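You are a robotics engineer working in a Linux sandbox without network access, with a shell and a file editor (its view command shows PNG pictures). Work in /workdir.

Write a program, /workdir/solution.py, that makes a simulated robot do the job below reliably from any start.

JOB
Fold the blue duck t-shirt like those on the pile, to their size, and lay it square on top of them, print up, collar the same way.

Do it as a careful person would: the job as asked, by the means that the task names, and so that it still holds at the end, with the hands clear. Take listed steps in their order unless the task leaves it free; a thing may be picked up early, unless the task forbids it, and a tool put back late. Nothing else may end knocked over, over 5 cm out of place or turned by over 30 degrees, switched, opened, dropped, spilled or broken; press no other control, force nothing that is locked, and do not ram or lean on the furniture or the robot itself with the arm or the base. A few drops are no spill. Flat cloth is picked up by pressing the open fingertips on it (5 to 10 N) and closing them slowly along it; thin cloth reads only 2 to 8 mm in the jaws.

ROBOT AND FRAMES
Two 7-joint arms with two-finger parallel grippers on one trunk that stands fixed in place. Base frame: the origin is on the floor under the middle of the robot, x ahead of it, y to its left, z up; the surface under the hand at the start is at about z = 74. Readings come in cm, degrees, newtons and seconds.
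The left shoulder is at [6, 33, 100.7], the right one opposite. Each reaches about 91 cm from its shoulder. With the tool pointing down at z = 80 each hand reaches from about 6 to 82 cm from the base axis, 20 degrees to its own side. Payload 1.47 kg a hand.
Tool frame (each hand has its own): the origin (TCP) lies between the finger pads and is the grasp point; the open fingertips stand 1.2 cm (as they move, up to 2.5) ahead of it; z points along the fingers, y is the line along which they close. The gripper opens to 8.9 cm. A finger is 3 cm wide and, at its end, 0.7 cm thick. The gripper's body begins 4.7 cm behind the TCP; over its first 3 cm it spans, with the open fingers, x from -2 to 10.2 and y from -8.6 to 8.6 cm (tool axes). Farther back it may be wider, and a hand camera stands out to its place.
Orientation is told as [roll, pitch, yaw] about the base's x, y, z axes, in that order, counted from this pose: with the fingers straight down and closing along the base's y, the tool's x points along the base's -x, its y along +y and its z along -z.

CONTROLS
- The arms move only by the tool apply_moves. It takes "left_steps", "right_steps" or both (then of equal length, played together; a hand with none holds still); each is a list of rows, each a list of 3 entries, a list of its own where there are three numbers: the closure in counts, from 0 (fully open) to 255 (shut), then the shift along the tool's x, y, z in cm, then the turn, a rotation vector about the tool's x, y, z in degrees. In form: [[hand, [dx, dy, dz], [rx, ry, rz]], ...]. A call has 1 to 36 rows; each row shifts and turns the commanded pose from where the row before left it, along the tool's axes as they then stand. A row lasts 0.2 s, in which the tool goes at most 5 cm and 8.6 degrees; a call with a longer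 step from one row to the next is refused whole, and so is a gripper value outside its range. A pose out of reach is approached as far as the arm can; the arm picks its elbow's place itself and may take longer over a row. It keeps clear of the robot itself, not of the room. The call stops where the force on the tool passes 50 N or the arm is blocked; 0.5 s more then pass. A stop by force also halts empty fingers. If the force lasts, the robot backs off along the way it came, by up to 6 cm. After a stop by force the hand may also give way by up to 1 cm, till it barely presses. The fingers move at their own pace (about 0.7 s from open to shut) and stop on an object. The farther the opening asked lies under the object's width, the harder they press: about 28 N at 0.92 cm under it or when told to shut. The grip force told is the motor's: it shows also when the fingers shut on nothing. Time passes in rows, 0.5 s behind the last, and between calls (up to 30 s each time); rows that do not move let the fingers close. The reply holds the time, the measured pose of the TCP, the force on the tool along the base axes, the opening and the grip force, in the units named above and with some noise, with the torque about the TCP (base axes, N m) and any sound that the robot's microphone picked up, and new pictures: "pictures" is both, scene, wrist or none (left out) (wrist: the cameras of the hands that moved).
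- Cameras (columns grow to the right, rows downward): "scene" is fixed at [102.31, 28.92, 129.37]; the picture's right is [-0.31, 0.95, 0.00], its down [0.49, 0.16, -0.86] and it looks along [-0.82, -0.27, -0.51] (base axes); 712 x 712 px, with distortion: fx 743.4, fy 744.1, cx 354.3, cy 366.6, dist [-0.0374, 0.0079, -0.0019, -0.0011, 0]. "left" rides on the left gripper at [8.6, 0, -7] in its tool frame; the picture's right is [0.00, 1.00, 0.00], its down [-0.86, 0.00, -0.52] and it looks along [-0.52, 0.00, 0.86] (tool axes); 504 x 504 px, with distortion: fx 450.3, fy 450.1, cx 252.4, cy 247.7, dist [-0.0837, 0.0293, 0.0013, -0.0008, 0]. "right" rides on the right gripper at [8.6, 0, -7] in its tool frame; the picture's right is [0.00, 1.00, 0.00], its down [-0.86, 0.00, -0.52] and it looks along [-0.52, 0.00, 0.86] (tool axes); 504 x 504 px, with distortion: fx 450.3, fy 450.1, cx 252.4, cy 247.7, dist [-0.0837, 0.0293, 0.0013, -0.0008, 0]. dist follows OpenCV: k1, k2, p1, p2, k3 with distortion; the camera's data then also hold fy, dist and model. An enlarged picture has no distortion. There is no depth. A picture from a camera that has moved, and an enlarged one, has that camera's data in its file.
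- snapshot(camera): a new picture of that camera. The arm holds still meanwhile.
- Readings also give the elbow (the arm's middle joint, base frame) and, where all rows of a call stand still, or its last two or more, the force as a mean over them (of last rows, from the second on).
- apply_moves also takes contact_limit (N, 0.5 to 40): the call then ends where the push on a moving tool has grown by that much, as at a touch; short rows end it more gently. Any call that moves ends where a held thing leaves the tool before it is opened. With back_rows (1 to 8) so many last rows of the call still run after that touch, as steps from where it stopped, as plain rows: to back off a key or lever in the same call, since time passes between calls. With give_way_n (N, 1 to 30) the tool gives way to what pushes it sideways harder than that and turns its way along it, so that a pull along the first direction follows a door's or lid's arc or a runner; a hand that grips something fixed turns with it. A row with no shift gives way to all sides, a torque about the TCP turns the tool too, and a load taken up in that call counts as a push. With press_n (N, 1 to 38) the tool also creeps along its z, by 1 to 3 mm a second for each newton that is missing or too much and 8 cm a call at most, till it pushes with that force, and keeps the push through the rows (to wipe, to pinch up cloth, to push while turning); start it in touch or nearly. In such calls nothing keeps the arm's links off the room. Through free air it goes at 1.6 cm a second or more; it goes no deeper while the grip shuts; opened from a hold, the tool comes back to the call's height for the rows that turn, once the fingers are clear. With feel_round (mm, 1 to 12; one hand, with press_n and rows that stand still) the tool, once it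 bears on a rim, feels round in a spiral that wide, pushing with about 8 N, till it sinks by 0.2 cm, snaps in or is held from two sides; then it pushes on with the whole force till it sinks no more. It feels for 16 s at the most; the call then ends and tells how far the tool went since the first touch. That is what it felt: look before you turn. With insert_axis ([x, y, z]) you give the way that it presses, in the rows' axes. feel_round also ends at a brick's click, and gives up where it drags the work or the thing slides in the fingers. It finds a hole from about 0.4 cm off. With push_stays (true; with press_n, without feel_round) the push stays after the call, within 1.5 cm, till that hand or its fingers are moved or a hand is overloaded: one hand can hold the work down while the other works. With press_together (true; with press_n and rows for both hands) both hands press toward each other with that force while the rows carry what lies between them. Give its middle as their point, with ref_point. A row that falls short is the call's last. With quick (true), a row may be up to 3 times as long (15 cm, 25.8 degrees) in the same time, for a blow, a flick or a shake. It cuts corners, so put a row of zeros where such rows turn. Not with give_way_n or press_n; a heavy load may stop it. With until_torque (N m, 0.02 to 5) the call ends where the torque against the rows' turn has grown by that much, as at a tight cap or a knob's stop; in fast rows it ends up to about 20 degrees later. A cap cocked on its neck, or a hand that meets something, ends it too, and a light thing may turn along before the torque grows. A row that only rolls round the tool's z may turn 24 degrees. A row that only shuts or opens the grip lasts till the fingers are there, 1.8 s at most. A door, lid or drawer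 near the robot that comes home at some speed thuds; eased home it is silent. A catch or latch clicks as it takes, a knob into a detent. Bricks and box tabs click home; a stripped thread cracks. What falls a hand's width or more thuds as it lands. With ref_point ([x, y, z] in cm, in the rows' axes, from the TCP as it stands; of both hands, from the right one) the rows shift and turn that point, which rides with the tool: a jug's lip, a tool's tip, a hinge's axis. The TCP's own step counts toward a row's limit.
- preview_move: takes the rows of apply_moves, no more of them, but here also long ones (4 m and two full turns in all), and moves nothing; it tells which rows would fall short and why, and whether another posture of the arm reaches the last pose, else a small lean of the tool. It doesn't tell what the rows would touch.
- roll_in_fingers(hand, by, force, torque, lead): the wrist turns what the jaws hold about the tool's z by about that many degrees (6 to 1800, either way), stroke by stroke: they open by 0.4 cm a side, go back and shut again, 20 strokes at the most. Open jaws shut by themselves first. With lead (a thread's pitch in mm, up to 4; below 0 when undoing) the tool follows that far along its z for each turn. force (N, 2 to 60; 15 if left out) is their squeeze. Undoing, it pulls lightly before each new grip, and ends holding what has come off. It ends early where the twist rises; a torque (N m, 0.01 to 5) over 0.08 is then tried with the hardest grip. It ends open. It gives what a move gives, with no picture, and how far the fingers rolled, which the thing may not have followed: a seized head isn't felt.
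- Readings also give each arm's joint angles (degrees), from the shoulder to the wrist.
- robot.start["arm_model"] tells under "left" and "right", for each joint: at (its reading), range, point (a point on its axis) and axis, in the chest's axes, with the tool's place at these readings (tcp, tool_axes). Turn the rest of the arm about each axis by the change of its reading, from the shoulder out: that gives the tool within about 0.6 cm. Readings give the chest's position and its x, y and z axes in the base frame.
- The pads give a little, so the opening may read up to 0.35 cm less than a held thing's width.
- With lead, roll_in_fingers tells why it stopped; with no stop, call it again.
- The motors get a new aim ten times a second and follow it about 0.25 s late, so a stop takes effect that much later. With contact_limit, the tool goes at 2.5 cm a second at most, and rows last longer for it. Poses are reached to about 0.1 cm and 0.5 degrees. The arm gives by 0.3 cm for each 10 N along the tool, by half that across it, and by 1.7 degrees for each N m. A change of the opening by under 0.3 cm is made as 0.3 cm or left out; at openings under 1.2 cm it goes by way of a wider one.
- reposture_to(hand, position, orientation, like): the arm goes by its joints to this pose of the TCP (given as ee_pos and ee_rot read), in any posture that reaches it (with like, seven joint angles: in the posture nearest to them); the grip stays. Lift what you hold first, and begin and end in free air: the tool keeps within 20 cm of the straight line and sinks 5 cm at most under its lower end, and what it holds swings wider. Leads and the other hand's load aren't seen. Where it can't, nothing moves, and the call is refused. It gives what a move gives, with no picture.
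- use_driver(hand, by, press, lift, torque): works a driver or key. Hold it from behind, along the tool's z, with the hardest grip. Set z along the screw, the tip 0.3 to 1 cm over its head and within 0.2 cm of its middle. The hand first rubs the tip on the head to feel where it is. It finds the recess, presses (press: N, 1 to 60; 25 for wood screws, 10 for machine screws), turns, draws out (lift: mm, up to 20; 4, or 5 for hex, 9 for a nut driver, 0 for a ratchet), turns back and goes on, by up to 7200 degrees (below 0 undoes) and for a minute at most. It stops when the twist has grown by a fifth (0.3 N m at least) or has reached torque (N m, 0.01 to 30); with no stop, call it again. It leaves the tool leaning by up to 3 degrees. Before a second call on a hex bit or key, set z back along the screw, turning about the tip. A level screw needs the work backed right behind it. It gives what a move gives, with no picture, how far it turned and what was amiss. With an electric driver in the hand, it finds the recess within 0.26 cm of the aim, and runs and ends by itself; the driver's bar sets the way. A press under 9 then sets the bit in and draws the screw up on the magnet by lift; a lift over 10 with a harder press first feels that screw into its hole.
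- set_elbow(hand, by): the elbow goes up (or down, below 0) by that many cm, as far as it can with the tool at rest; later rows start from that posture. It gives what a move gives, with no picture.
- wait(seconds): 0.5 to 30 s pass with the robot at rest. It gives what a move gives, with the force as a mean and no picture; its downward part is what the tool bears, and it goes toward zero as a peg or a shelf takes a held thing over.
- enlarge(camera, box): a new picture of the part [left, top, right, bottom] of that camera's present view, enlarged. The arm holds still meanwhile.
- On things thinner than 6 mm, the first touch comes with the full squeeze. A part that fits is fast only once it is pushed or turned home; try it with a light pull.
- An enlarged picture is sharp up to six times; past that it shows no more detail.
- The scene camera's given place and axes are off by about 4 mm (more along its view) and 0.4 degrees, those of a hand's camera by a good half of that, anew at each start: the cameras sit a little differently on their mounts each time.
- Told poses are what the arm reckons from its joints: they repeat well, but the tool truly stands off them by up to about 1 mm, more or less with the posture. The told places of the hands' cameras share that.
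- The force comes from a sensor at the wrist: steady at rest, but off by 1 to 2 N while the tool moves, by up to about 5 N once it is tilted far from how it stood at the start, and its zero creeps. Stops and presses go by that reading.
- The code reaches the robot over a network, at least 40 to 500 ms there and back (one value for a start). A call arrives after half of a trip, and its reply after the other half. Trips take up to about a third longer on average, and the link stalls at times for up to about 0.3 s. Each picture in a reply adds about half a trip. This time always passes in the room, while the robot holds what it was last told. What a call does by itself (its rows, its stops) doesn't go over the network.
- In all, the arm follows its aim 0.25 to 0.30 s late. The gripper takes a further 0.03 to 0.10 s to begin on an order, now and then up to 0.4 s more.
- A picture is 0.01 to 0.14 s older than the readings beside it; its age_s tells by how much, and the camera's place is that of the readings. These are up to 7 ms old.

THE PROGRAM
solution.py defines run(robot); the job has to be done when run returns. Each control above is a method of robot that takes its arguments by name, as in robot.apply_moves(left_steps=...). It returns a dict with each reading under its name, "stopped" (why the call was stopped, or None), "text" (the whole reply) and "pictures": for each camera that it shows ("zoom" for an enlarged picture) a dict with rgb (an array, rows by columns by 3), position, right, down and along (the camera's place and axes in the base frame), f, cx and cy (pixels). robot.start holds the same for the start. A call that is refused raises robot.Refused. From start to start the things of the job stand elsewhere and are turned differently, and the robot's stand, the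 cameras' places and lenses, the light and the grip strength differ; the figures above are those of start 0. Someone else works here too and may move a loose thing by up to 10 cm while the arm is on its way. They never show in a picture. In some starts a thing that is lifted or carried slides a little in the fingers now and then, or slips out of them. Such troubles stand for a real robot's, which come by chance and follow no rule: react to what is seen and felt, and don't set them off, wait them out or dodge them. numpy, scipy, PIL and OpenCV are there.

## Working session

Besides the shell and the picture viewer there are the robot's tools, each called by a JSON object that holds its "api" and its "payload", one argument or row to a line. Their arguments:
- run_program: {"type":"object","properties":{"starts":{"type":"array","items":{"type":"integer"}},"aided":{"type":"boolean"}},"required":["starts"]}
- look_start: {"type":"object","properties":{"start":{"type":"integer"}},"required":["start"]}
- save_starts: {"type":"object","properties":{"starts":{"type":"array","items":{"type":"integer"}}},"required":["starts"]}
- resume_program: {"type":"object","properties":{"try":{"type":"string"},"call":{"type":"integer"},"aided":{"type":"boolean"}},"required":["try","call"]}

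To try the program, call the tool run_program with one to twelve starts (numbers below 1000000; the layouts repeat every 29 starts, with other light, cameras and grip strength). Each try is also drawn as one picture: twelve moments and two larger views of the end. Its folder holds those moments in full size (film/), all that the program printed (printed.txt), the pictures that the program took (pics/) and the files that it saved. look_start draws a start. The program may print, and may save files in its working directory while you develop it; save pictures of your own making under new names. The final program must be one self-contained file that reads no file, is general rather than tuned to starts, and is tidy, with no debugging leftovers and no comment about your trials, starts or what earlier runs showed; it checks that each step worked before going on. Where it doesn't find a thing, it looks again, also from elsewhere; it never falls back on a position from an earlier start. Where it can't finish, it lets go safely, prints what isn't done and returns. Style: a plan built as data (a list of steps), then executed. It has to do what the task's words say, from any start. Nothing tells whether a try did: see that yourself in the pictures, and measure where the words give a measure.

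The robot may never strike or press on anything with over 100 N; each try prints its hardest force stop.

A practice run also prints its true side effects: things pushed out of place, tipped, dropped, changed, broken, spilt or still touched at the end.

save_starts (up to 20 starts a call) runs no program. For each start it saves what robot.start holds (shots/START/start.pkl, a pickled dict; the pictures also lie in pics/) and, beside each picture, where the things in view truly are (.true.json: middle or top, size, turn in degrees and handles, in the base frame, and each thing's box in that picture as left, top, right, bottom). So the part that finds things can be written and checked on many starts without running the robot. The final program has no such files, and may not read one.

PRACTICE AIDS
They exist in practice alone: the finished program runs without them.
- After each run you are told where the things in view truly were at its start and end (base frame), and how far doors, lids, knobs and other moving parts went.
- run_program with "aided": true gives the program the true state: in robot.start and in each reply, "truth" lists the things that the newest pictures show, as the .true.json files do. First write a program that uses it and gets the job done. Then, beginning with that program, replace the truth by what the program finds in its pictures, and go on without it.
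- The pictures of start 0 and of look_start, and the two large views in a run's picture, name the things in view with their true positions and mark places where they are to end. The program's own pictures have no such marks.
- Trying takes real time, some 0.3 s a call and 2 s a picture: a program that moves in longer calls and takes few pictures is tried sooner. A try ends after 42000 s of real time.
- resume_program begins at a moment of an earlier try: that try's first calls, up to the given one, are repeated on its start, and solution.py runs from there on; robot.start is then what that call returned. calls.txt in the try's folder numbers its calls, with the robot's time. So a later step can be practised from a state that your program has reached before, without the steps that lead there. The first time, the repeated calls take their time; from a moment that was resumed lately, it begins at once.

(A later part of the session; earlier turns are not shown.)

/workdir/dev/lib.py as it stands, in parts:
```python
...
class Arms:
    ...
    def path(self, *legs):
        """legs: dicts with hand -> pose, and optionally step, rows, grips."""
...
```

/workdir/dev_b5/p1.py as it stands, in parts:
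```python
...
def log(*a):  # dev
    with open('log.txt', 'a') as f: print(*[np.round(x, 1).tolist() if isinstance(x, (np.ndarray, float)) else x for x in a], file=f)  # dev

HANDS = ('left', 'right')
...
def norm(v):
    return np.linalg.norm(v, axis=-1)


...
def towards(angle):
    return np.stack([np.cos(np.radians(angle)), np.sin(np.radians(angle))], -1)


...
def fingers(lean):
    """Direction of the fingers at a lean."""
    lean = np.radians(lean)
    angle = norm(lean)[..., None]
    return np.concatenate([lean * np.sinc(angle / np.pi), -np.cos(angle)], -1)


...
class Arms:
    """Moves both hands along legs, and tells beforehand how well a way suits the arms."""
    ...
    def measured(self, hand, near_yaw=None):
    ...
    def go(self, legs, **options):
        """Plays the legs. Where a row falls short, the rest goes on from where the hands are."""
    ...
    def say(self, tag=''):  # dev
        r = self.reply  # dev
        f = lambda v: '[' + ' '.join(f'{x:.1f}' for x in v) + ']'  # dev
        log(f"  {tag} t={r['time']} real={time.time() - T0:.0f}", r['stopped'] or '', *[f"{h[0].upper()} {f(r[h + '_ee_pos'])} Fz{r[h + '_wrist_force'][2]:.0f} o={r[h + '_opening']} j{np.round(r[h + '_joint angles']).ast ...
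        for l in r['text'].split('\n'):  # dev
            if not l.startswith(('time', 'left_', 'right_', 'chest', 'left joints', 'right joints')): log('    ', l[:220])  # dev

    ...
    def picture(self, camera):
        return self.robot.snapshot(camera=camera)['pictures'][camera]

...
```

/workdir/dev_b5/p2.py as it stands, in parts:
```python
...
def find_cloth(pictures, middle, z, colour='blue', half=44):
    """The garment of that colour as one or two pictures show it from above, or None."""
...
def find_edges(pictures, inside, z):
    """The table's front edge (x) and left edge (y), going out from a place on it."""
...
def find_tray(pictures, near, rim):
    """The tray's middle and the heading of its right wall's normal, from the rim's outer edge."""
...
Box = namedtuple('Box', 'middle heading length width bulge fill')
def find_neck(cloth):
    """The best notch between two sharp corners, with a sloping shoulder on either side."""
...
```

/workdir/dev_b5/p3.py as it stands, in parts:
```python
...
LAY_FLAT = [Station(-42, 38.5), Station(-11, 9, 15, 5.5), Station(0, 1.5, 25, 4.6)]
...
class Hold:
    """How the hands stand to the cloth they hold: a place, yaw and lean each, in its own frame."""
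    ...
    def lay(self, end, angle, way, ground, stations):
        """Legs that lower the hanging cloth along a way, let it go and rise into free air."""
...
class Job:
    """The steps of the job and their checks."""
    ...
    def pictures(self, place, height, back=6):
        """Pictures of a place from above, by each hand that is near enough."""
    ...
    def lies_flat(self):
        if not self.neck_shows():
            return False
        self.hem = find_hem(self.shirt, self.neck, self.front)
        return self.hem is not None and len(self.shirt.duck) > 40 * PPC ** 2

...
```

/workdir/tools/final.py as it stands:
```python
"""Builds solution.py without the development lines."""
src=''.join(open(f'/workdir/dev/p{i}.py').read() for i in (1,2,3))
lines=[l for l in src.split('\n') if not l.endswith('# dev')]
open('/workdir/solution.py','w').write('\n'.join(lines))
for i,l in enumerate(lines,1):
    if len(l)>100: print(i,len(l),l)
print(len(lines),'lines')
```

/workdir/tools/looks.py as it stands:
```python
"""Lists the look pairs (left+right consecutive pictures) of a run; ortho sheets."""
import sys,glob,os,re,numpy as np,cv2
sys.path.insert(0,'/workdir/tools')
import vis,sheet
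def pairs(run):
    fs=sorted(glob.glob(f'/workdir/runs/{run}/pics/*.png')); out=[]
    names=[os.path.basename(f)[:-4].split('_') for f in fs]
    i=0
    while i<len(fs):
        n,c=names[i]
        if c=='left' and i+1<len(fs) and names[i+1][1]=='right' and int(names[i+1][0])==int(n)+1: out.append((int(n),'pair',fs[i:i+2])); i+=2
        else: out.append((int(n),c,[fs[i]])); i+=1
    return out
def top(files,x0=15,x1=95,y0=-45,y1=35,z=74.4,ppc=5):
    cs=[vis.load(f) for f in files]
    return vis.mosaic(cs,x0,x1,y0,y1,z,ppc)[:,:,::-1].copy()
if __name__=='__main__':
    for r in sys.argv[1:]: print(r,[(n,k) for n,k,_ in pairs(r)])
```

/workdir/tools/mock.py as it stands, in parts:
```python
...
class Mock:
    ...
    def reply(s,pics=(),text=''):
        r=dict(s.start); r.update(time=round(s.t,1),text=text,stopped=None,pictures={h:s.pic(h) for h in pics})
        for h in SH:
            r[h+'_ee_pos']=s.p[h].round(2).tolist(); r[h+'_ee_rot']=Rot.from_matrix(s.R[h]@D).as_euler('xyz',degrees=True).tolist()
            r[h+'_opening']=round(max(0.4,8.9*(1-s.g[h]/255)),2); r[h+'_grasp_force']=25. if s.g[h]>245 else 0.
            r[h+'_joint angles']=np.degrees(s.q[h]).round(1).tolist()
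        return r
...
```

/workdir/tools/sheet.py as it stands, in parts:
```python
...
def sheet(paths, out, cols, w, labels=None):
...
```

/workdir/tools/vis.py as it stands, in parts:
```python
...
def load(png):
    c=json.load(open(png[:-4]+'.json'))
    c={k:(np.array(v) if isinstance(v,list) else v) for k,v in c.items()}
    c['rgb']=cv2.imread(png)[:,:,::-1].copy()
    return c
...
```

View /workdir/tmp/v23.png

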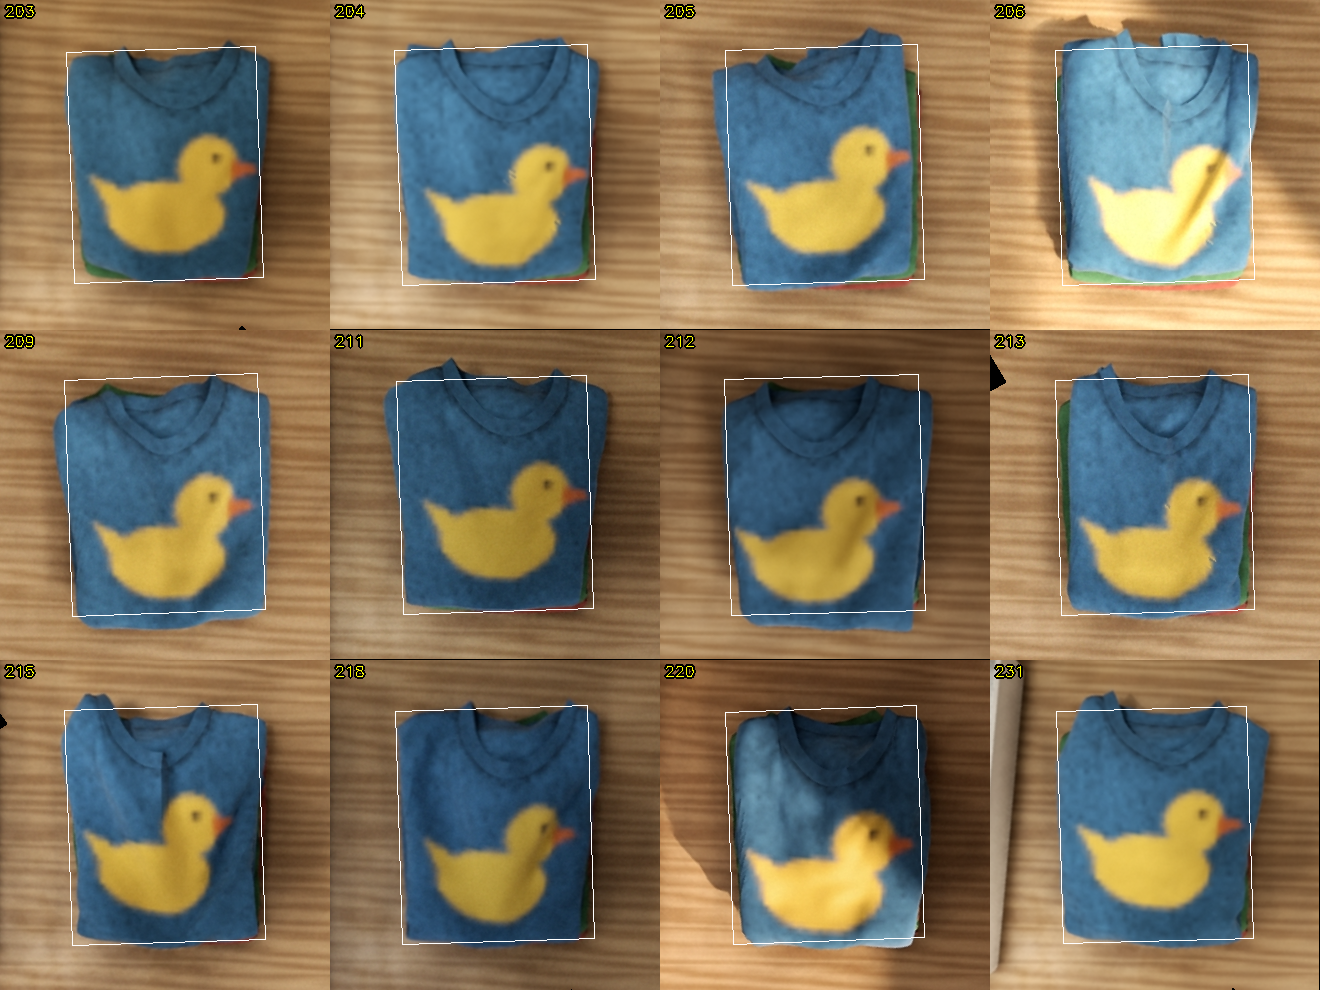

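```bash
cd /workdir && cat tools/mock.py | head -90; sed -n 60,76p runs/023_start220/calls.txt; ls runs/023_start220/film; cat runs/023_start220/printed.txt
```

```text
"""Kinematic dry run with the arm's IK: row limits, reach, joint ends, clearances; renders a flat texture of the table."""
import sys, pickle, glob, json, numpy as np, cv2
sys.path.insert(0,'/workdir/tools')
import vis
from kin import Chain
from scipy.spatial.transform import Rotation as Rot
D=np.diag([-1.,1,-1]); SH={'left':np.array([6,33,100.7]),'right':np.array([6,-33,100.7])}
B=(0,120,-130,70); PPC=8
class Refused(Exception): pass
def balls(c,q):
    p,R,J,P=c.fk(q); z=R[:,2]
    seg=lambda a,b,r,n,name:[(*(a+(b-a)*t),r,name) for t in np.linspace(0,1,n)]
    w5=J[3:,4]*np.sign(J[3:,4]@(P[4]-P[3])); knee=P[4]-w5*22
    o=seg(P[0],P[2],5.5,5,0)+seg(P[3],knee,5.5,3,1)+seg(knee,P[4],4.8,5,2)+seg(P[4],p-z*24.7,5,2,3)+seg(p-z*24.7,p-z*8,4.5,5,4)
    o+=seg(p-z*6-R[:,1]*4.5,p-z*6+R[:,1]*4.5,2.5,3,5)+seg(p+R@[8.6,0,-8],p+R@[5,0,-10],2.6,2,6)+seg(p-z*2,p+z*1.2,1.5,2,7)
    return np.array(o)
NAMES='upper elbow fore wrist body knuckle camera finger'.split()
class Mock:
    Refused=Refused
    def __init__(s,start=0,tex=None,q=None,truth=None,render=True):
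        s.start=pickle.load(open(f'/workdir/shots/{start}/start.pkl','rb')); s.render=render
        s.truth=truth or json.load(open(f'/workdir/shots/{start}/pics/000_scene.true.json'))['things']
        s.start['truth']=s.truth
        s.c={h:Chain(s.start['arm_model'][h]) for h in SH}
        s.q={h:np.radians(q[h] if q else s.start[h+'_joint angles']) for h in SH}
        s.p={};s.R={}
        for h in SH: s.p[h],s.R[h]=s.c[h].fk(s.q[h])[:2]
        s.g={h:0 for h in SH}; s.t=0; s.warn=[]; s.obst=[]
        s.tex=tex if tex is not None else np.full(((B[1]-B[0])*PPC,(B[3]-B[2])*PPC,3),(200,160,100),np.uint8)
        pics=s.start['pictures']; s.start.update(s.reply()); s.start['pictures']=pics
    def pic(s,h,box=None):
        c=dict(s.start['pictures'][h])
        if h!='scene':
            R=s.R[h]; c.update(position=s.p[h]+R@[8.6,0,-7],right=R@[0,1,0],down=R@[-.8557,0,-.5175],along=R@[-.5175,0,.8557])
        n=c['rgb'].shape[0]
        if box is not None:
            k=n/(box[2]-box[0]); c.update(f=c['f']*k,cx=(c['cx']-box[0])*k,cy=(c['cy']-box[1])*k); c.pop('dist'); c.pop('fy')
        if not s.render: return c
        v,u=np.mgrid[:n,:n]
        K=np.array([[c['f'],0,c['cx']],[0,c.get('fy',c['f']),c['cy']],[0,0,1.]])
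        xy=cv2.undistortPoints(np.stack([u,v],-1).reshape(-1,1,2).astype(float),K,np.asarray(c.get('dist',np.zeros(5)),float)).reshape(n,n,2)
        d=xy[...,:1]*c['right']+xy[...,1:]*c['down']+c['along']
        P=c['position']+d*((74.3-c['position'][2])/np.minimum(d[...,2:],-1e-3))
        c['rgb']=cv2.remap(s.tex,((B[3]-P[...,1])*PPC-.5).astype('f'),((B[1]-P[...,0])*PPC-.5).astype('f'),1)
        return c
    def reply(s,pics=(),text=''):
        r=dict(s.start); r.update(time=round(s.t,1),text=text,stopped=None,pictures={h:s.pic(h) for h in pics})
        for h in SH:
            r[h+'_ee_pos']=s.p[h].round(2).tolist(); r[h+'_ee_rot']=Rot.from_matrix(s.R[h]@D).as_euler('xyz',degrees=True).tolist()
            r[h+'_opening']=round(max(0.4,8.9*(1-s.g[h]/255)),2); r[h+'_grasp_force']=25. if s.g[h]>245 else 0.
            r[h+'_joint angles']=np.degrees(s.q[h]).round(1).tolist()
        return r
    def check(s,warn,i):
        b={h:balls(s.c[h],s.q[h]) for h in SH}
        def put(k,v,txt):
            if k not in warn or v<warn[k][0]: warn[k]=(v,txt)
        d=np.linalg.norm(b['left'][:,None,:3]-b['right'][None,:,:3],axis=-1)-b['left'][:,None,3]-b['right'][None,:,3]
        k=np.unravel_index(d.argmin(),d.shape)
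        if d.min()<4: put('close',d.min(),f"WARN arms close {d.min():.1f} row {i} {NAMES[int(b['left'][k[0],4])]}/{NAMES[int(b['right'][k[1],4])]}")
        for h in SH:
            m=b[h][b[h][:,4]<7]; lo=m[:,2]-m[:,3]
            if lo.min()<75.5: put(h+'low',lo.min(),f'WARN {h} {NAMES[int(m[lo.argmin(),4])]} low {lo.min():.1f} row {i}')
            m=b[h][b[h][:,4]>=3]; e=np.hypot(np.hypot(m[:,0]-6,m[:,1]-SH[h][1]),np.maximum(m[:,2]-101,0))-m[:,3]-6
            if e.min()<4: put(h+'base',e.min(),f'WARN {h} near its base {e.min():.1f} row {i}')
            q=np.degrees(s.q[h]); rg=np.degrees(s.c[h].rng); e=np.minimum(q-rg[:,0],rg[:,1]-q)
            if e.min()<8: put(h+'joint',e.min(),f'WARN {h} joint {e.argmin()+1} at {q[e.argmin()]:.0f} row {i}')
            if q[3]<22: put(h+'str',q[3],f'WARN {h} stretched j4={q[3]:.0f} row {i}')
        return put
    def apply_moves(s,left_steps=None,right_steps=None,pictures=None,quick=False,**k):
        st={h:v for h,v in (('left',left_steps),('right',right_steps)) if v}
        json.dumps([st,k]); assert len({len(v) for v in st.values()})==1
        warn={}
        for i in range(len(next(iter(st.values())))):
            assert i<36
            bad={}; dq=0
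            for h,rows in st.items():
                g,d,r=rows[i]; m=3 if quick else 1
                assert 0<=g<=255 and np.linalg.norm(d)<=5*m and (np.linalg.norm(r)<=8.6*m or (abs(r[2])<=24 and np.hypot(r[0],r[1])<1e-6 and np.linalg.norm(d)<1e-6)),(h,i,rows[i])
                q0=s.q[h]; dp=s.R[h]@d; dr=Rot.from_rotvec(np.array(r)/2,degrees=True).as_matrix()
                for _ in range(2):
                    s.p[h]=s.p[h]+dp/2; s.R[h]=s.R[h]@dr
                    s.q[h],e,a=s.c[h].ik(s.q[h],s.p[h],s.R[h],lam=0.01)
                s.g[h]=g; dq=max(dq,np.degrees(np.abs(s.q[h]-q0).max()))
                if e>0.3 or a>1: bad[h]=e
            put=s.check(warn,i)
            for h,e in bad.items(): put(h+'far',-e,f'WARN {h} SHORT {e:.1f} row {i} at {s.p[h].round()}')
            if dq>(45 if quick else 30): put('fast',-dq,f'WARN fast joint {dq:.0f} row {i}')
            s.t+=.2
        s.t+=.9
        w=[t for v,t in warn.values()]; s.warn+=w
60 145.9 s apply_moves
61 148.9 s apply_moves
62 153.4 s apply_moves
63 156.4 s reposture_to
64 159.7 s reposture_to
65 161.4 s apply_moves
66 161.8 s snapshot
67 162.4 s snapshot
68 172.1 s reposture_to
69 175.4 s reposture_to
70 178.9 s apply_moves
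71 184.8 s apply_moves
72 190.0 s apply_moves
73 193.2 s apply_moves
74 194.3 s apply_moves
75 196.3 s apply_moves
76 198.3 s reposture_to
00_0s.png
01_27s.png
02_52s.png
03_79s.png
04_106s.png
05_135s.png
06_185s.png
07_234s.png
08_298s.png
09_372s.png
10_462s.png
11_556s.png
shake the shirt out: the result does not look right
lay it flat, print up: a move was stopped: stopped in row 21 (right hand): the force on the tool passed its limit at 63 N (the readings are from after the stop); the commanded pose is now the measured one
lay it flat, print up: the result does not look right
lay it flat, print up: the result does not look right
lay it flat, print up: the result does not look right
```

```bash
cd /workdir && cat dev/p1.py dev/p2.py dev/p3.py > tmp/devsol.py && cat > tmp/lk.py <<'E'
import sys; sys.path[:0]=['/workdir/tools','/workdir']
import looks,sheet,vis,numpy as np,solution as S
ims=[];labs=[]
for r in sys.argv[2:]:
    for n,k,f in looks.pairs(r):
        if k!='pair' or n<45: continue
        c=S.find_cloth([vis.load(x) for x in f],np.array([55.,0]),74.5)
        if not c: continue
        ims.append(looks.top(f,10,100,-45,45,ppc=3.6)); labs.append(f'{r[9:]}:{n} a{c.area:.0f} d{len(c.duck)/64:.0f} m{S.find_neck(c).misfit:.1f}')
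sheet.sheet(ims,sys.argv[1],4,324,labs)
E
python tmp/lk.py tmp/l220.png 023_start220
```

```text
(no output)
```

View /workdir/tmp/l220.png

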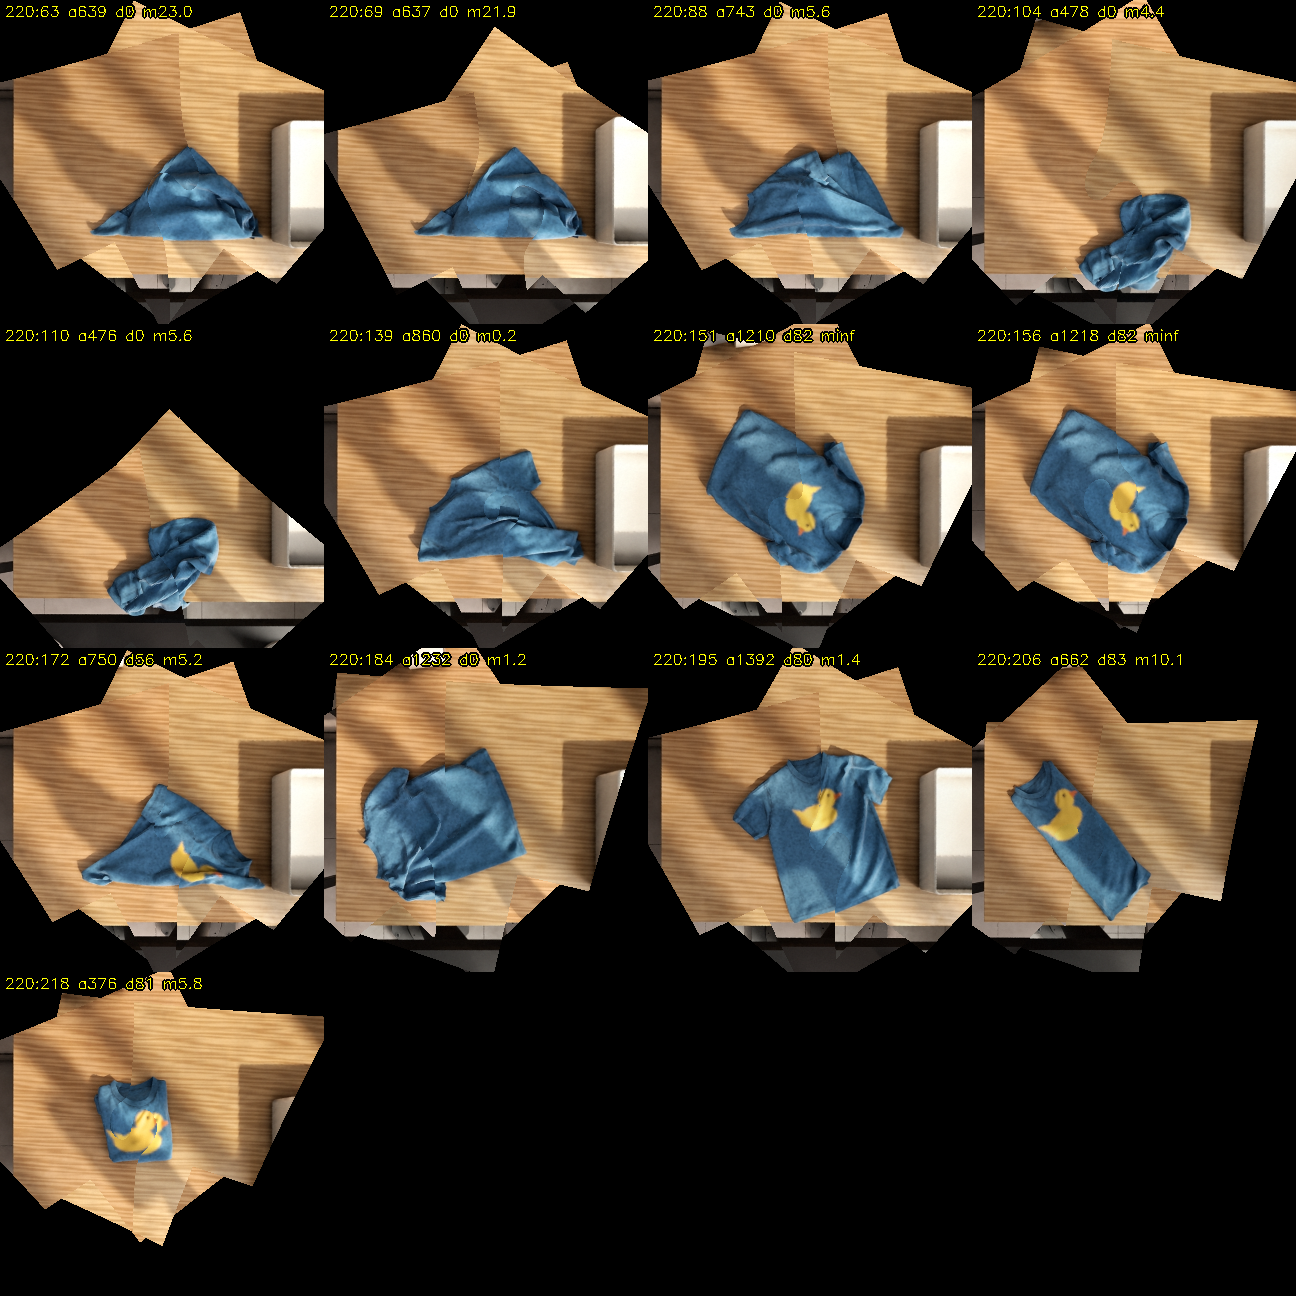

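```bash
cd /workdir && cat > tools/replay.py <<'E'
"""Rebuilds a job's state from a run's pictures and plays one step in the mock. usage: replay.py run look_no action"""
import sys,importlib; sys.path[:0]=['/workdir/tools','/workdir','/workdir/tmp']
import looks,vis,mock,numpy as np,devsol as S
def state(run,n,thick=0.4,quiet=False):
    out=[]
    S.log=lambda *a: out.append(' '.join(str(np.round(x,1).tolist() if isinstance(x,(np.ndarray,float)) else x) for x in a))
    P=looks.pairs(run); pairs={k:[vis.load(x) for x in f] for k,kind,f in P if kind=='pair' and (k==n or k<20)}
    m=mock.Mock(0,render=False); job=S.Job(m)
    first=pairs[min(pairs)]; sh=S.find_cloth(first,np.array([52.,0]),78)
    job.front,job.left=S.find_edges(first,sh.middle,74); tray=S.find_tray(first,sh.middle,80.5)
    F,L=job.front,job.left; job.pile=S.Box(np.array([F+21,L-116]),2,21.3,17.4,0,1); job.pile_top=78.2
    job.tray=np.array([max(min(tray[0],57),F+16),max(L-116+31,-60),-90])
    c=S.find_cloth(pairs[n],np.array([55.,0]),74+thick); job.shirt=S.find_cloth(pairs[n],c.middle,74+thick); job.place=job.shirt.middle
    job.pictures(job.place,50); out.clear()
    return job,m,out
if __name__=='__main__':
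    job,m,out=state(sys.argv[1],int(sys.argv[2]))
    job.lies_flat()
    perform=job.perform
    def show(stages,place):
        for name,legs in zip(('take','lift','lay'),stages):
            for l in legs: out.append(f'{name} '+' '.join(f'{h[0]} {np.round(p,1).tolist()}' for h,p in l.poses.items())+(' d=%.1f'%S.norm((lambda t:t[0]-t[1])([p[:3]+S.TIP*S.fingers(p[4:]) for p in l.poses.values()])) if len(l.poses)==2 else ''))
        perform(stages,place)
    job.perform=show
    try: getattr(job,sys.argv[3])()
    except S.Setback as e: out.append('SETBACK '+str(e))
    print(job.front,job.left); print('\n'.join(l[:230] for l in out))
E
python tools/replay.py 023_start220 88 spread
```

```text
23.230318070708876 42.10794133428725
neck 5.8 [40.5, 19.0] 66.2
flat 99.0 skew 32.8 sides [[-11.6, -12.9, -12.4, -7.5], [9.7, 10.2, 10.6, 11.0]] 8 ends [-33.0, -35.3, -37.3, -38.8, -40.1, -41.4, -43.0] 7
shoulders [33.7, 15.9] [49.3, 12.2] (np.float64(-177.5972798454158), np.float64(6.0)) (np.float64(41.092932970047315), np.float64(6.0)) span 19.2 sure False print False
choose spread 1152 480 cost 12.3 strain 3.4 {14: 3.4} 1 -16.5 180 [39.2, -8.4] (0, 0)
take l [34.9, 21.0, 96.5, 272.4, 0.0, 0.0] r [40.1, -2.3, 96.5, -228.9, 0.0, 0.0] d=23.8
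take l [34.9, 16.0, 81.4, 272.4, 0.0, 0.0] r [48.4, 11.4, 81.4, -228.9, 0.0, 0.0] d=14.3
take l [34.9, 16.0, 77.4, 272.4, 0.0, 0.0] r [48.4, 11.4, 77.4, -228.9, 0.0, 0.0] d=14.3
take l [34.9, 16.0, 76.4, 272.4, 0.0, 0.0] r [48.4, 11.4, 76.4, -228.9, 0.0, 0.0] d=14.3
take l [35.2, 16.0, 76.6, 272.4, 0.0, 0.0] r [48.2, 11.2, 76.6, -228.9, 0.0, 0.0] d=13.9
take l [35.5, 16.0, 76.5, 272.4, 0.0, 0.0] r [48.0, 11.0, 76.5, -228.9, 0.0, 0.0] d=13.5
take l [35.8, 16.0, 76.7, 272.4, 0.0, 0.0] r [47.8, 10.9, 76.7, -228.9, 0.0, 0.0] d=13.1
take l [36.0, 16.0, 76.5, 272.4, 0.0, 0.0] r [47.6, 10.7, 76.5, -228.9, 0.0, 0.0] d=12.7
take l [36.3, 16.0, 76.6, 272.4, 0.0, 0.0] r [47.4, 10.5, 76.6, -228.9, 0.0, 0.0] d=12.4
lift l [31.0, 14.3, 89.8, 166.5, 15.6, -3.7] r [51.0, 9.5, 89.8, -193.5, -15.6, 3.7] d=19.2
lift l [34.0, 17.2, 107.2, 164.0, 15.4, -4.4] r [53.3, 11.0, 107.2, -196.0, -3.8, 15.4] d=19.2
lift l [39.1, 21.9, 114.9, 159.9, 15.0, -5.5] r [57.3, 13.9, 114.6, -200.1, 9.9, 28.6] d=19.2
lift l [45.2, 27.5, 114.9, 155.0, 14.5, -6.8] r [62.4, 17.6, 114.3, -205.0, 19.5, 37.8] d=19.2
lift l [51.3, 33.1, 114.9, 150.0, 13.9, -8.0] r [67.4, 21.5, 113.8, -210.0, 30.8, 48.1] d=19.2
lay l [35.5, 5.7, 85.3, 150.0, 21.4, 5.0] r [53.3, -4.5, 85.3, -210.0, -6.4, 21.0] d=19.2
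lay l [29.8, -4.2, 77.6, 150.0, 26.4, 13.7] r [47.6, -14.4, 77.6, -210.0, -1.4, 29.7] d=19.2
lay l [29.7, -4.4, 77.7, 150.0, 26.4, 13.7] r [47.4, -14.7, 77.7, -210.0, -1.4, 29.7] d=19.2
lay l [29.2, -5.2, 77.9, 150.0, 26.4, 13.7] r [47.0, -15.4, 77.9, -210.0, -1.4, 29.7] d=19.2
lay l [27.6, -8.1, 77.9, 150.0, 26.4, 13.7] r [45.3, -18.3, 77.9, -210.0, -1.4, 29.7] d=19.2
lay l [27.1, -8.9, 85.6, 150.0, 26.4, 13.7] r [44.8, -19.2, 85.6, -210.0, -1.4, 29.7] d=19.2
lay l [26.2, -2.2, 96.4, 150.0, 0.0, 0.0] r [44.8, -24.2, 96.4, -210.0, 0.0, 0.0] d=28.8
  settle t=8.6 real=10  L [34.9 21.0 96.5] Fz0 o=8.9 j[ 23 -31   0 146   0  65 115] R [40.2 -16.4 124.0] Fz0 o=8.9 j[ 26 -42  -5 124  13  62  -7]
  settle t=11.1 real=10  L [34.9 21.0 96.5] Fz0 o=8.9 j[ 23 -31   0 146   0  65 115] R [40.1 -2.3 96.5] Fz0 o=8.9 j[ 42  -2   0 119   0  62  91]
   t=14.6 real=10  L [36.3 16.1 76.6] Fz0 o=0.4 j[ 24   3   5 154  -1  23 122] R [47.4 10.5 76.6] Fz0 o=0.4 j[45 40  1 95 -1 45 96]
     WARN arms close 2.0 row 12 knuckle/body
   t=20.5 real=10  L [51.3 33.1 114.9] Fz0 o=0.4 j[ 48 -21 -42 107  -8  75 -22] R [67.4 21.4 113.8] Fz0 o=0.4 j[30 40 16 60 15 26 57]
     WARN arms close 2.3 row 0 knuckle/body
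   t=25.6 real=11  L [26.2 -2.2 96.5] Fz0 o=3.0 j[ 51 -12   8 130   2  62  28] R [44.8 -24.2 96.5] Fz0 o=3.0 j[-16 -15  26 131   8  62  37]
```

View /workdir/runs/023_start220/film/06_185s.png

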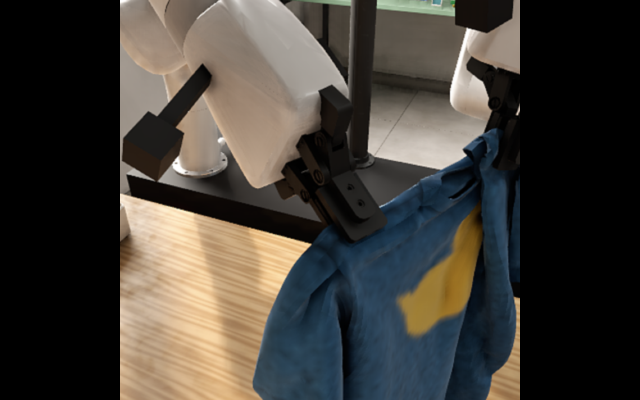

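```bash
cd /workdir && cat dev/p1.py dev/p2.py dev/p3.py > solution.py && cat >> solution.py <<'E'


def run(robot):
    print(robot.start['text'])
    arms = Arms(robot); arms.opening = dict.fromkeys(HANDS, 0.0)
    for h in HANDS: arms.aim[h] = arms.measured(h, 150 if h == 'left' else -210)
    arms.say('start'); log(arms.aim)
    arms.picture('scene'); arms.picture('left'); arms.picture('right')
    if robot.start['stopped']:
        return
    hold = Hold(left=(np.array([0, 9.6]), 90.0, np.array([0, -16])), right=(np.array([0, -9.6]), -270.0, np.array([0, 16])))
    legs = hold.lay(np.array([39.2, -8.4]), 60.0, towards(240), 74.0, LAY_FLAT)
    for l in legs: log(*l.poses.values())
    for l in legs:
        try:
            arms.go([l], pictures='both')
        except Setback as e:
            log('SETBACK', e); print(e)
        log({h: arms.reply[h + '_wrist_force'] for h in HANDS})
E
```

```text
(no output)
```

{"api": "resume_program", "payload": {
  "try": "023_start220",
  "call": 71
}}

```text
start 220: the program ran to its end; ended at 202 s after 10 calls; force stops 2, the hardest at 67 N; side effects: wr tee is still touched; picture: runs/024_start220/film.png
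truly, at the start (base frame, cm): blue duck t-shirt middle [48.9, 12.8, 77.5], its own corners (two of the hem, then the upper outer ends) [[52.9, 11.4, 74.6], [47.1, 10.4, 74.5], [41.9, 6.8, 74.5], [52.1, 17.9, 74.5]], the middle of its top edge [43.0, 12.2, 76.6], 20% lying open; washing tray middle [49.1, 11.7, 77.2], turned -70.0 degrees
truly, at the end (base frame, cm): blue duck t-shirt middle [38.7, -8.2, 79.1], its own corners (two of the hem, then the upper outer ends) [[56.1, -4.5, 74.2], [39.3, 10.7, 74.8], [23.2, -2.5, 75.2], [49.1, -20.3, 77.6]], the middle of its top edge [31.9, -9.2, 92.7], 47% lying open; washing tray middle [48.9, -42.9, 77.2], turned -90.0 degrees
time: 184.8
left_ee_pos: [51.98, 32.02, 114.96]
left_ee_rot: [-0.3, 18.2, 149.7]
left_wrist_force: [27.7, -12.1, -0.6]
left_wrist_torque: [-0.26, -0.67, 0.42]
left_opening: 0.54
left_grasp_force: 14.1
left_joint angles: [19.3, -16.2, -18.8, 108.1, 3.7, 71.3, -30.5]
left_elbow: [3.41, 35.7, 130.2]
right_ee_pos: [64.86, 23.16, 113.99]
right_ee_rot: [-56.7, 0.2, 152.0]
right_wrist_force: [-28.3, 11.8, 0.2]
right_wrist_torque: [0.24, 0.45, 0.47]
right_opening: 0.37
right_grasp_force: 15.7
right_joint angles: [29.8, 39.0, 18.8, 62.0, 16.3, 27.8, 55.9]
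right_elbow: [24.5, -20.41, 120.3]
left joints allow a turn about the tool's z of: [190.0, -210.0]
right joints allow a turn about the tool's z of: [130.0, -260.0]
chest position: [0.02, -0.01, 100.7]
chest axes: [[1.0, 0.0, 0.0], [0.0, 1.0, 0.0], [0.0, 0.0, 1.0]]
a move was stopped: stopped in row 8 (left hand): the force on the tool passed its limit at 52 N (the readings are from after the stop); the commanded pose is now the measured one
a move was stopped: stopped in row 4 (right hand): the force on the tool passed its limit at 67 N (the readings are from after the stop); the commanded pose is now the measured one
```

```bash
cd /workdir && python tools/final.py && cmp solution.py dev_b5/solution.py; cut -c1-220 runs/024_start220/log.txt; ls runs/024_start220/pics
```

```text
1349 lines
  start t=184.8 real=2000  L [52.0 32.0 115.0] Fz-1 o=0.54 j[ 19 -16 -19 108   4  71 -30] R [64.9 23.2 114.0] Fz0 o=0.37 j[30 39 19 62 16 28 56]
{'left': array([ 51.98      ,  32.02      , 114.96      , 149.74805232,
        15.86758739,  -8.91889134]), 'right': array([  64.86      ,   23.16      ,  113.99      , -207.89208578,
         26.73386666,   50.0021637 ])}
[35.5, 5.7, 85.3, 150.0, 21.4, 5.0] [53.3, -4.5, 85.3, -210.0, -6.4, 21.0]
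[29.8, -4.2, 77.6, 150.0, 26.4, 13.7] [47.6, -14.4, 77.6, -210.0, -1.4, 29.7]
[29.7, -4.4, 77.7, 150.0, 26.4, 13.7] [47.4, -14.7, 77.7, -210.0, -1.4, 29.7]
[29.2, -5.2, 77.9, 150.0, 26.4, 13.7] [47.0, -15.5, 77.9, -210.0, -1.4, 29.7]
[27.6, -8.1, 77.9, 150.0, 26.4, 13.7] [45.3, -18.3, 77.9, -210.0, -1.4, 29.7]
[27.1, -8.9, 85.6, 150.0, 26.4, 13.7] [44.8, -19.2, 85.6, -210.0, -1.4, 29.7]
[26.2, -2.2, 96.4, 150.0, 0.0, 0.0] [44.8, -24.2, 96.4, -210.0, 0.0, 0.0]
   t=188.9 real=2084 stopped in row 8 (left hand): the force on the tool passed its limit at 52 N (the readings are from after the stop); the commanded pose is now the measured one L [40.1 12.0 94.0] Fz-3 o=0.54 j[ 20 -2
     stops so far: 1, the hardest at 52 N
     stopped in row 8 (left hand): the force on the tool passed its limit at 52 N (the readings are from after the stop); the commanded pose is now the measured one
SETBACK a move was stopped: stopped in row 8 (left hand): the force on the tool passed its limit at 52 N (the readings are from after the stop); the commanded pose is now the measured one
{'left': [14.8, -8.9, -2.6], 'right': [-16.4, 7.3, 3.3]}
   t=191.6 real=2144  L [31.4 -4.3 78.2] Fz-1 o=0.61 j[ 28  24  42 128 -62  56  86] R [46.1 -13.1 77.0] Fz15 o=0.31 j[ -6  19  23 135  49  32   2]
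     stops so far: 1, the hardest at 52 N
{'left': [34.0, -18.3, -0.8], 'right': [-33.4, 22.4, 15.2]}
   t=193.8 real=2194  L [30.2 -4.2 77.9] Fz0 o=2.99 j[ 28  24  42 129 -61  56  85] R [47.4 -14.6 77.2] Fz8 o=3.03 j[ -7  19  22 135  48  32   1]
     stops so far: 1, the hardest at 52 N
{'left': [15.5, -8.7, 0.5], 'right': [-14.6, 8.7, 8.1]}
   t=195.6 real=2221  L [29.7 -4.9 78.0] Fz0 o=2.99 j[ 29  25  43 127 -60  57  85] R [46.9 -15.3 77.2] Fz6 o=3.03 j[ -8  18  22 136  49  32   0]
     stops so far: 1, the hardest at 52 N
{'left': [15.6, -8.7, 0.2], 'right': [-14.7, 10.5, 6.5]}
   t=197.4 real=2252  L [28.2 -7.7 78.0] Fz0 o=2.99 j[ 33  29  42 122 -60  61  86] R [45.1 -18.2 77.2] Fz6 o=3.03 j[-11  14  21 140  50  34  -4]
     stops so far: 1, the hardest at 52 N
{'left': [14.7, -7.9, 0.3], 'right': [-14.3, 10.0, 6.3]}
   t=199.3 real=2282  L [27.6 -8.5 85.5] Fz-0 o=2.99 j[ 30  20  48 120 -49  66  77] R [44.5 -19.2 84.6] Fz0 o=3.03 j[-12   0  19 141  45  46   4]
     stops so far: 1, the hardest at 52 N
{'left': [14.1, -8.5, -0.5], 'right': [-13.9, 8.7, 0.4]}
   t=201.6 real=2318 stopped in row 4 (right hand): the force on the tool passed its limit at 67 N (the readings are from after the stop); the commanded pose is now the measured one L [28.6 -5.5 94.9] Fz-1 o=3.16 j[ 12 -
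     stops so far: 2, the hardest at 67 N
     stopped in row 4 (right hand): the force on the tool passed its limit at 67 N (the readings are from after the stop); the commanded pose is now the measured one
SETBACK a move was stopped: stopped in row 4 (right hand): the force on the tool passed its limit at 67 N (the readings are from after the stop); the commanded pose is now the measured one
{'left': [15.6, -13.7, -1.1], 'right': [-18.3, 18.5, 6.7]}
097_scene.json
097_scene.png
098_left.json
098_left.png
099_right.json
099_right.png
100_left.json
100_left.png
100_right.json
100_right.png
100_scene.json
100_scene.png
101_left.json
101_left.png
101_right.json
101_right.png
101_scene.json
101_scene.png
102_left.json
102_left.png
102_right.json
102_right.png
102_scene.json
102_scene.png
103_left.json
103_left.png
103_right.json
103_right.png
103_scene.json
103_scene.png
104_left.json
104_left.png
104_right.json
104_right.png
104_scene.json
104_scene.png
105_left.json
105_left.png
105_right.json
105_right.png
105_scene.json
105_scene.png
106_left.json
106_left.png
106_right.json
106_right.png
106_scene.json
106_scene.png
```

```bash
cd /workdir && python - <<'E'
import sys; sys.path.insert(0,'tools')
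import cv2,sheet
n=['097_scene','098_left','099_right','102_scene','102_left','102_right','105_scene','105_left','105_right','106_scene','106_left','106_right']
sheet.sheet([cv2.imread(f'runs/024_start220/pics/{x}.png') for x in n],'tmp/r24.png',3,380,n)
E
```

```text
(no output)
```

View /workdir/tmp/r24.png

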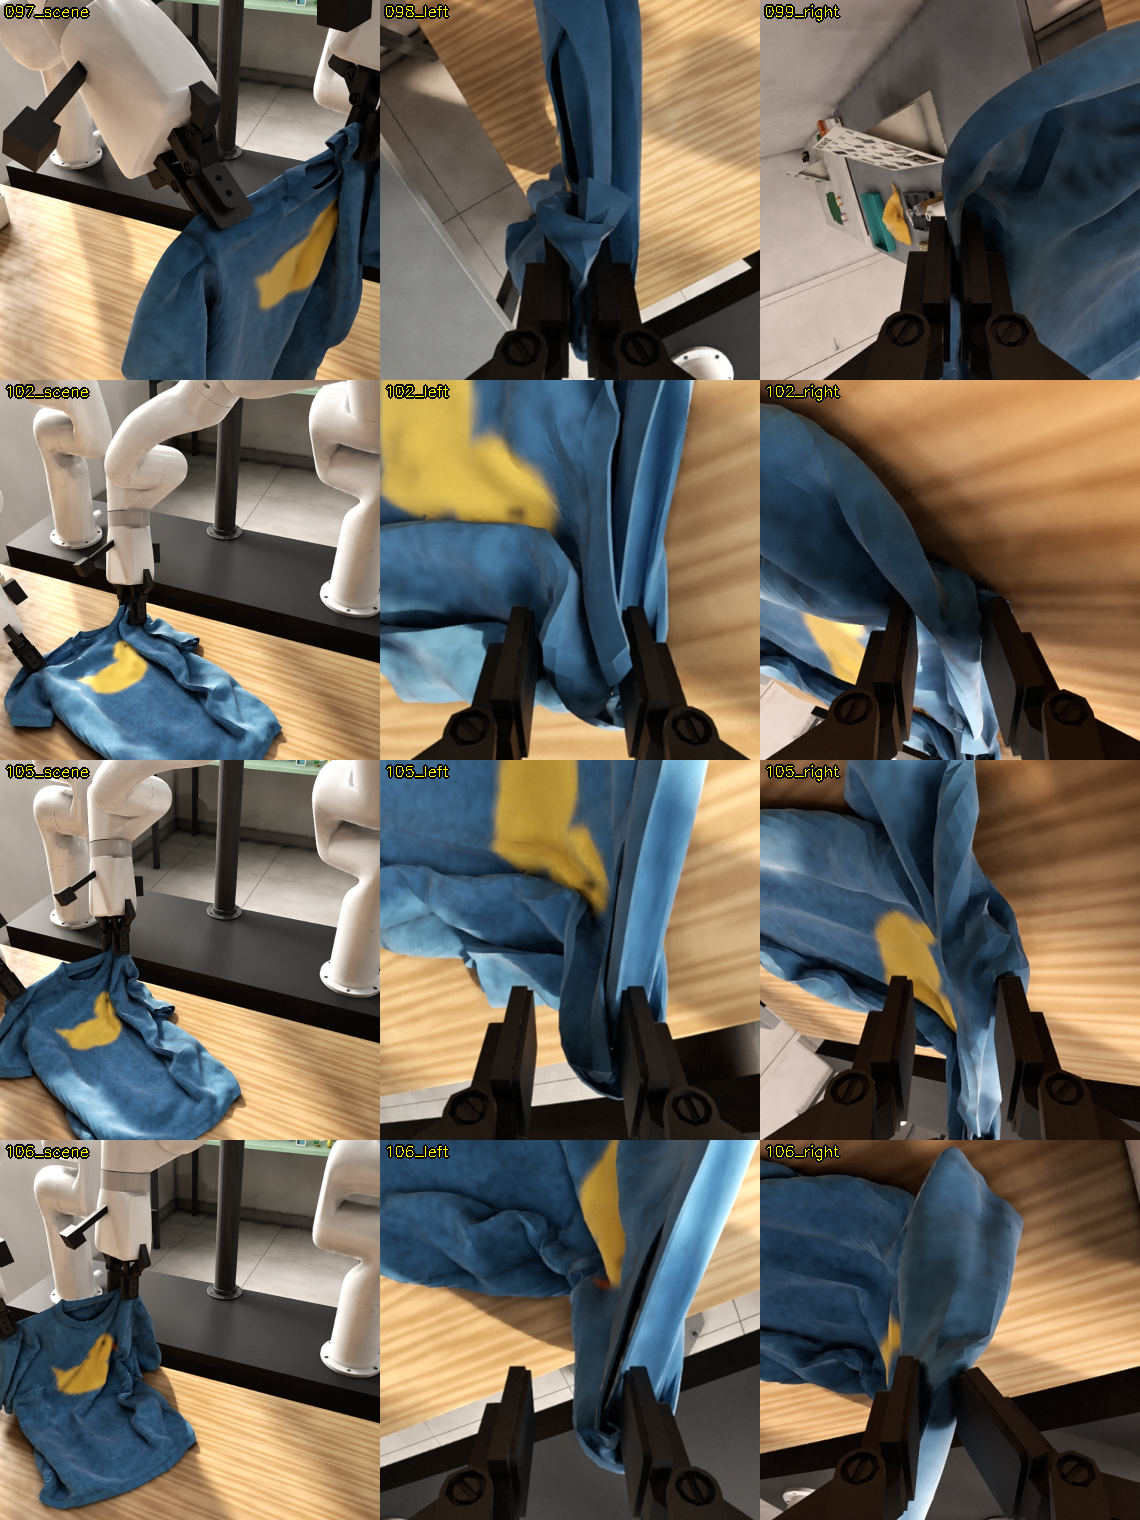

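```bash
cd /workdir && sed -i 's/ppc=3.6/ppc=2.9/; s/,4,324,/,5,261,/' tmp/lk.py && python tmp/lk.py tmp/la.png 023_start206 023_start212 && python tmp/lk.py tmp/lb.png 023_start218 023_start209
```

```text
(no output)
```

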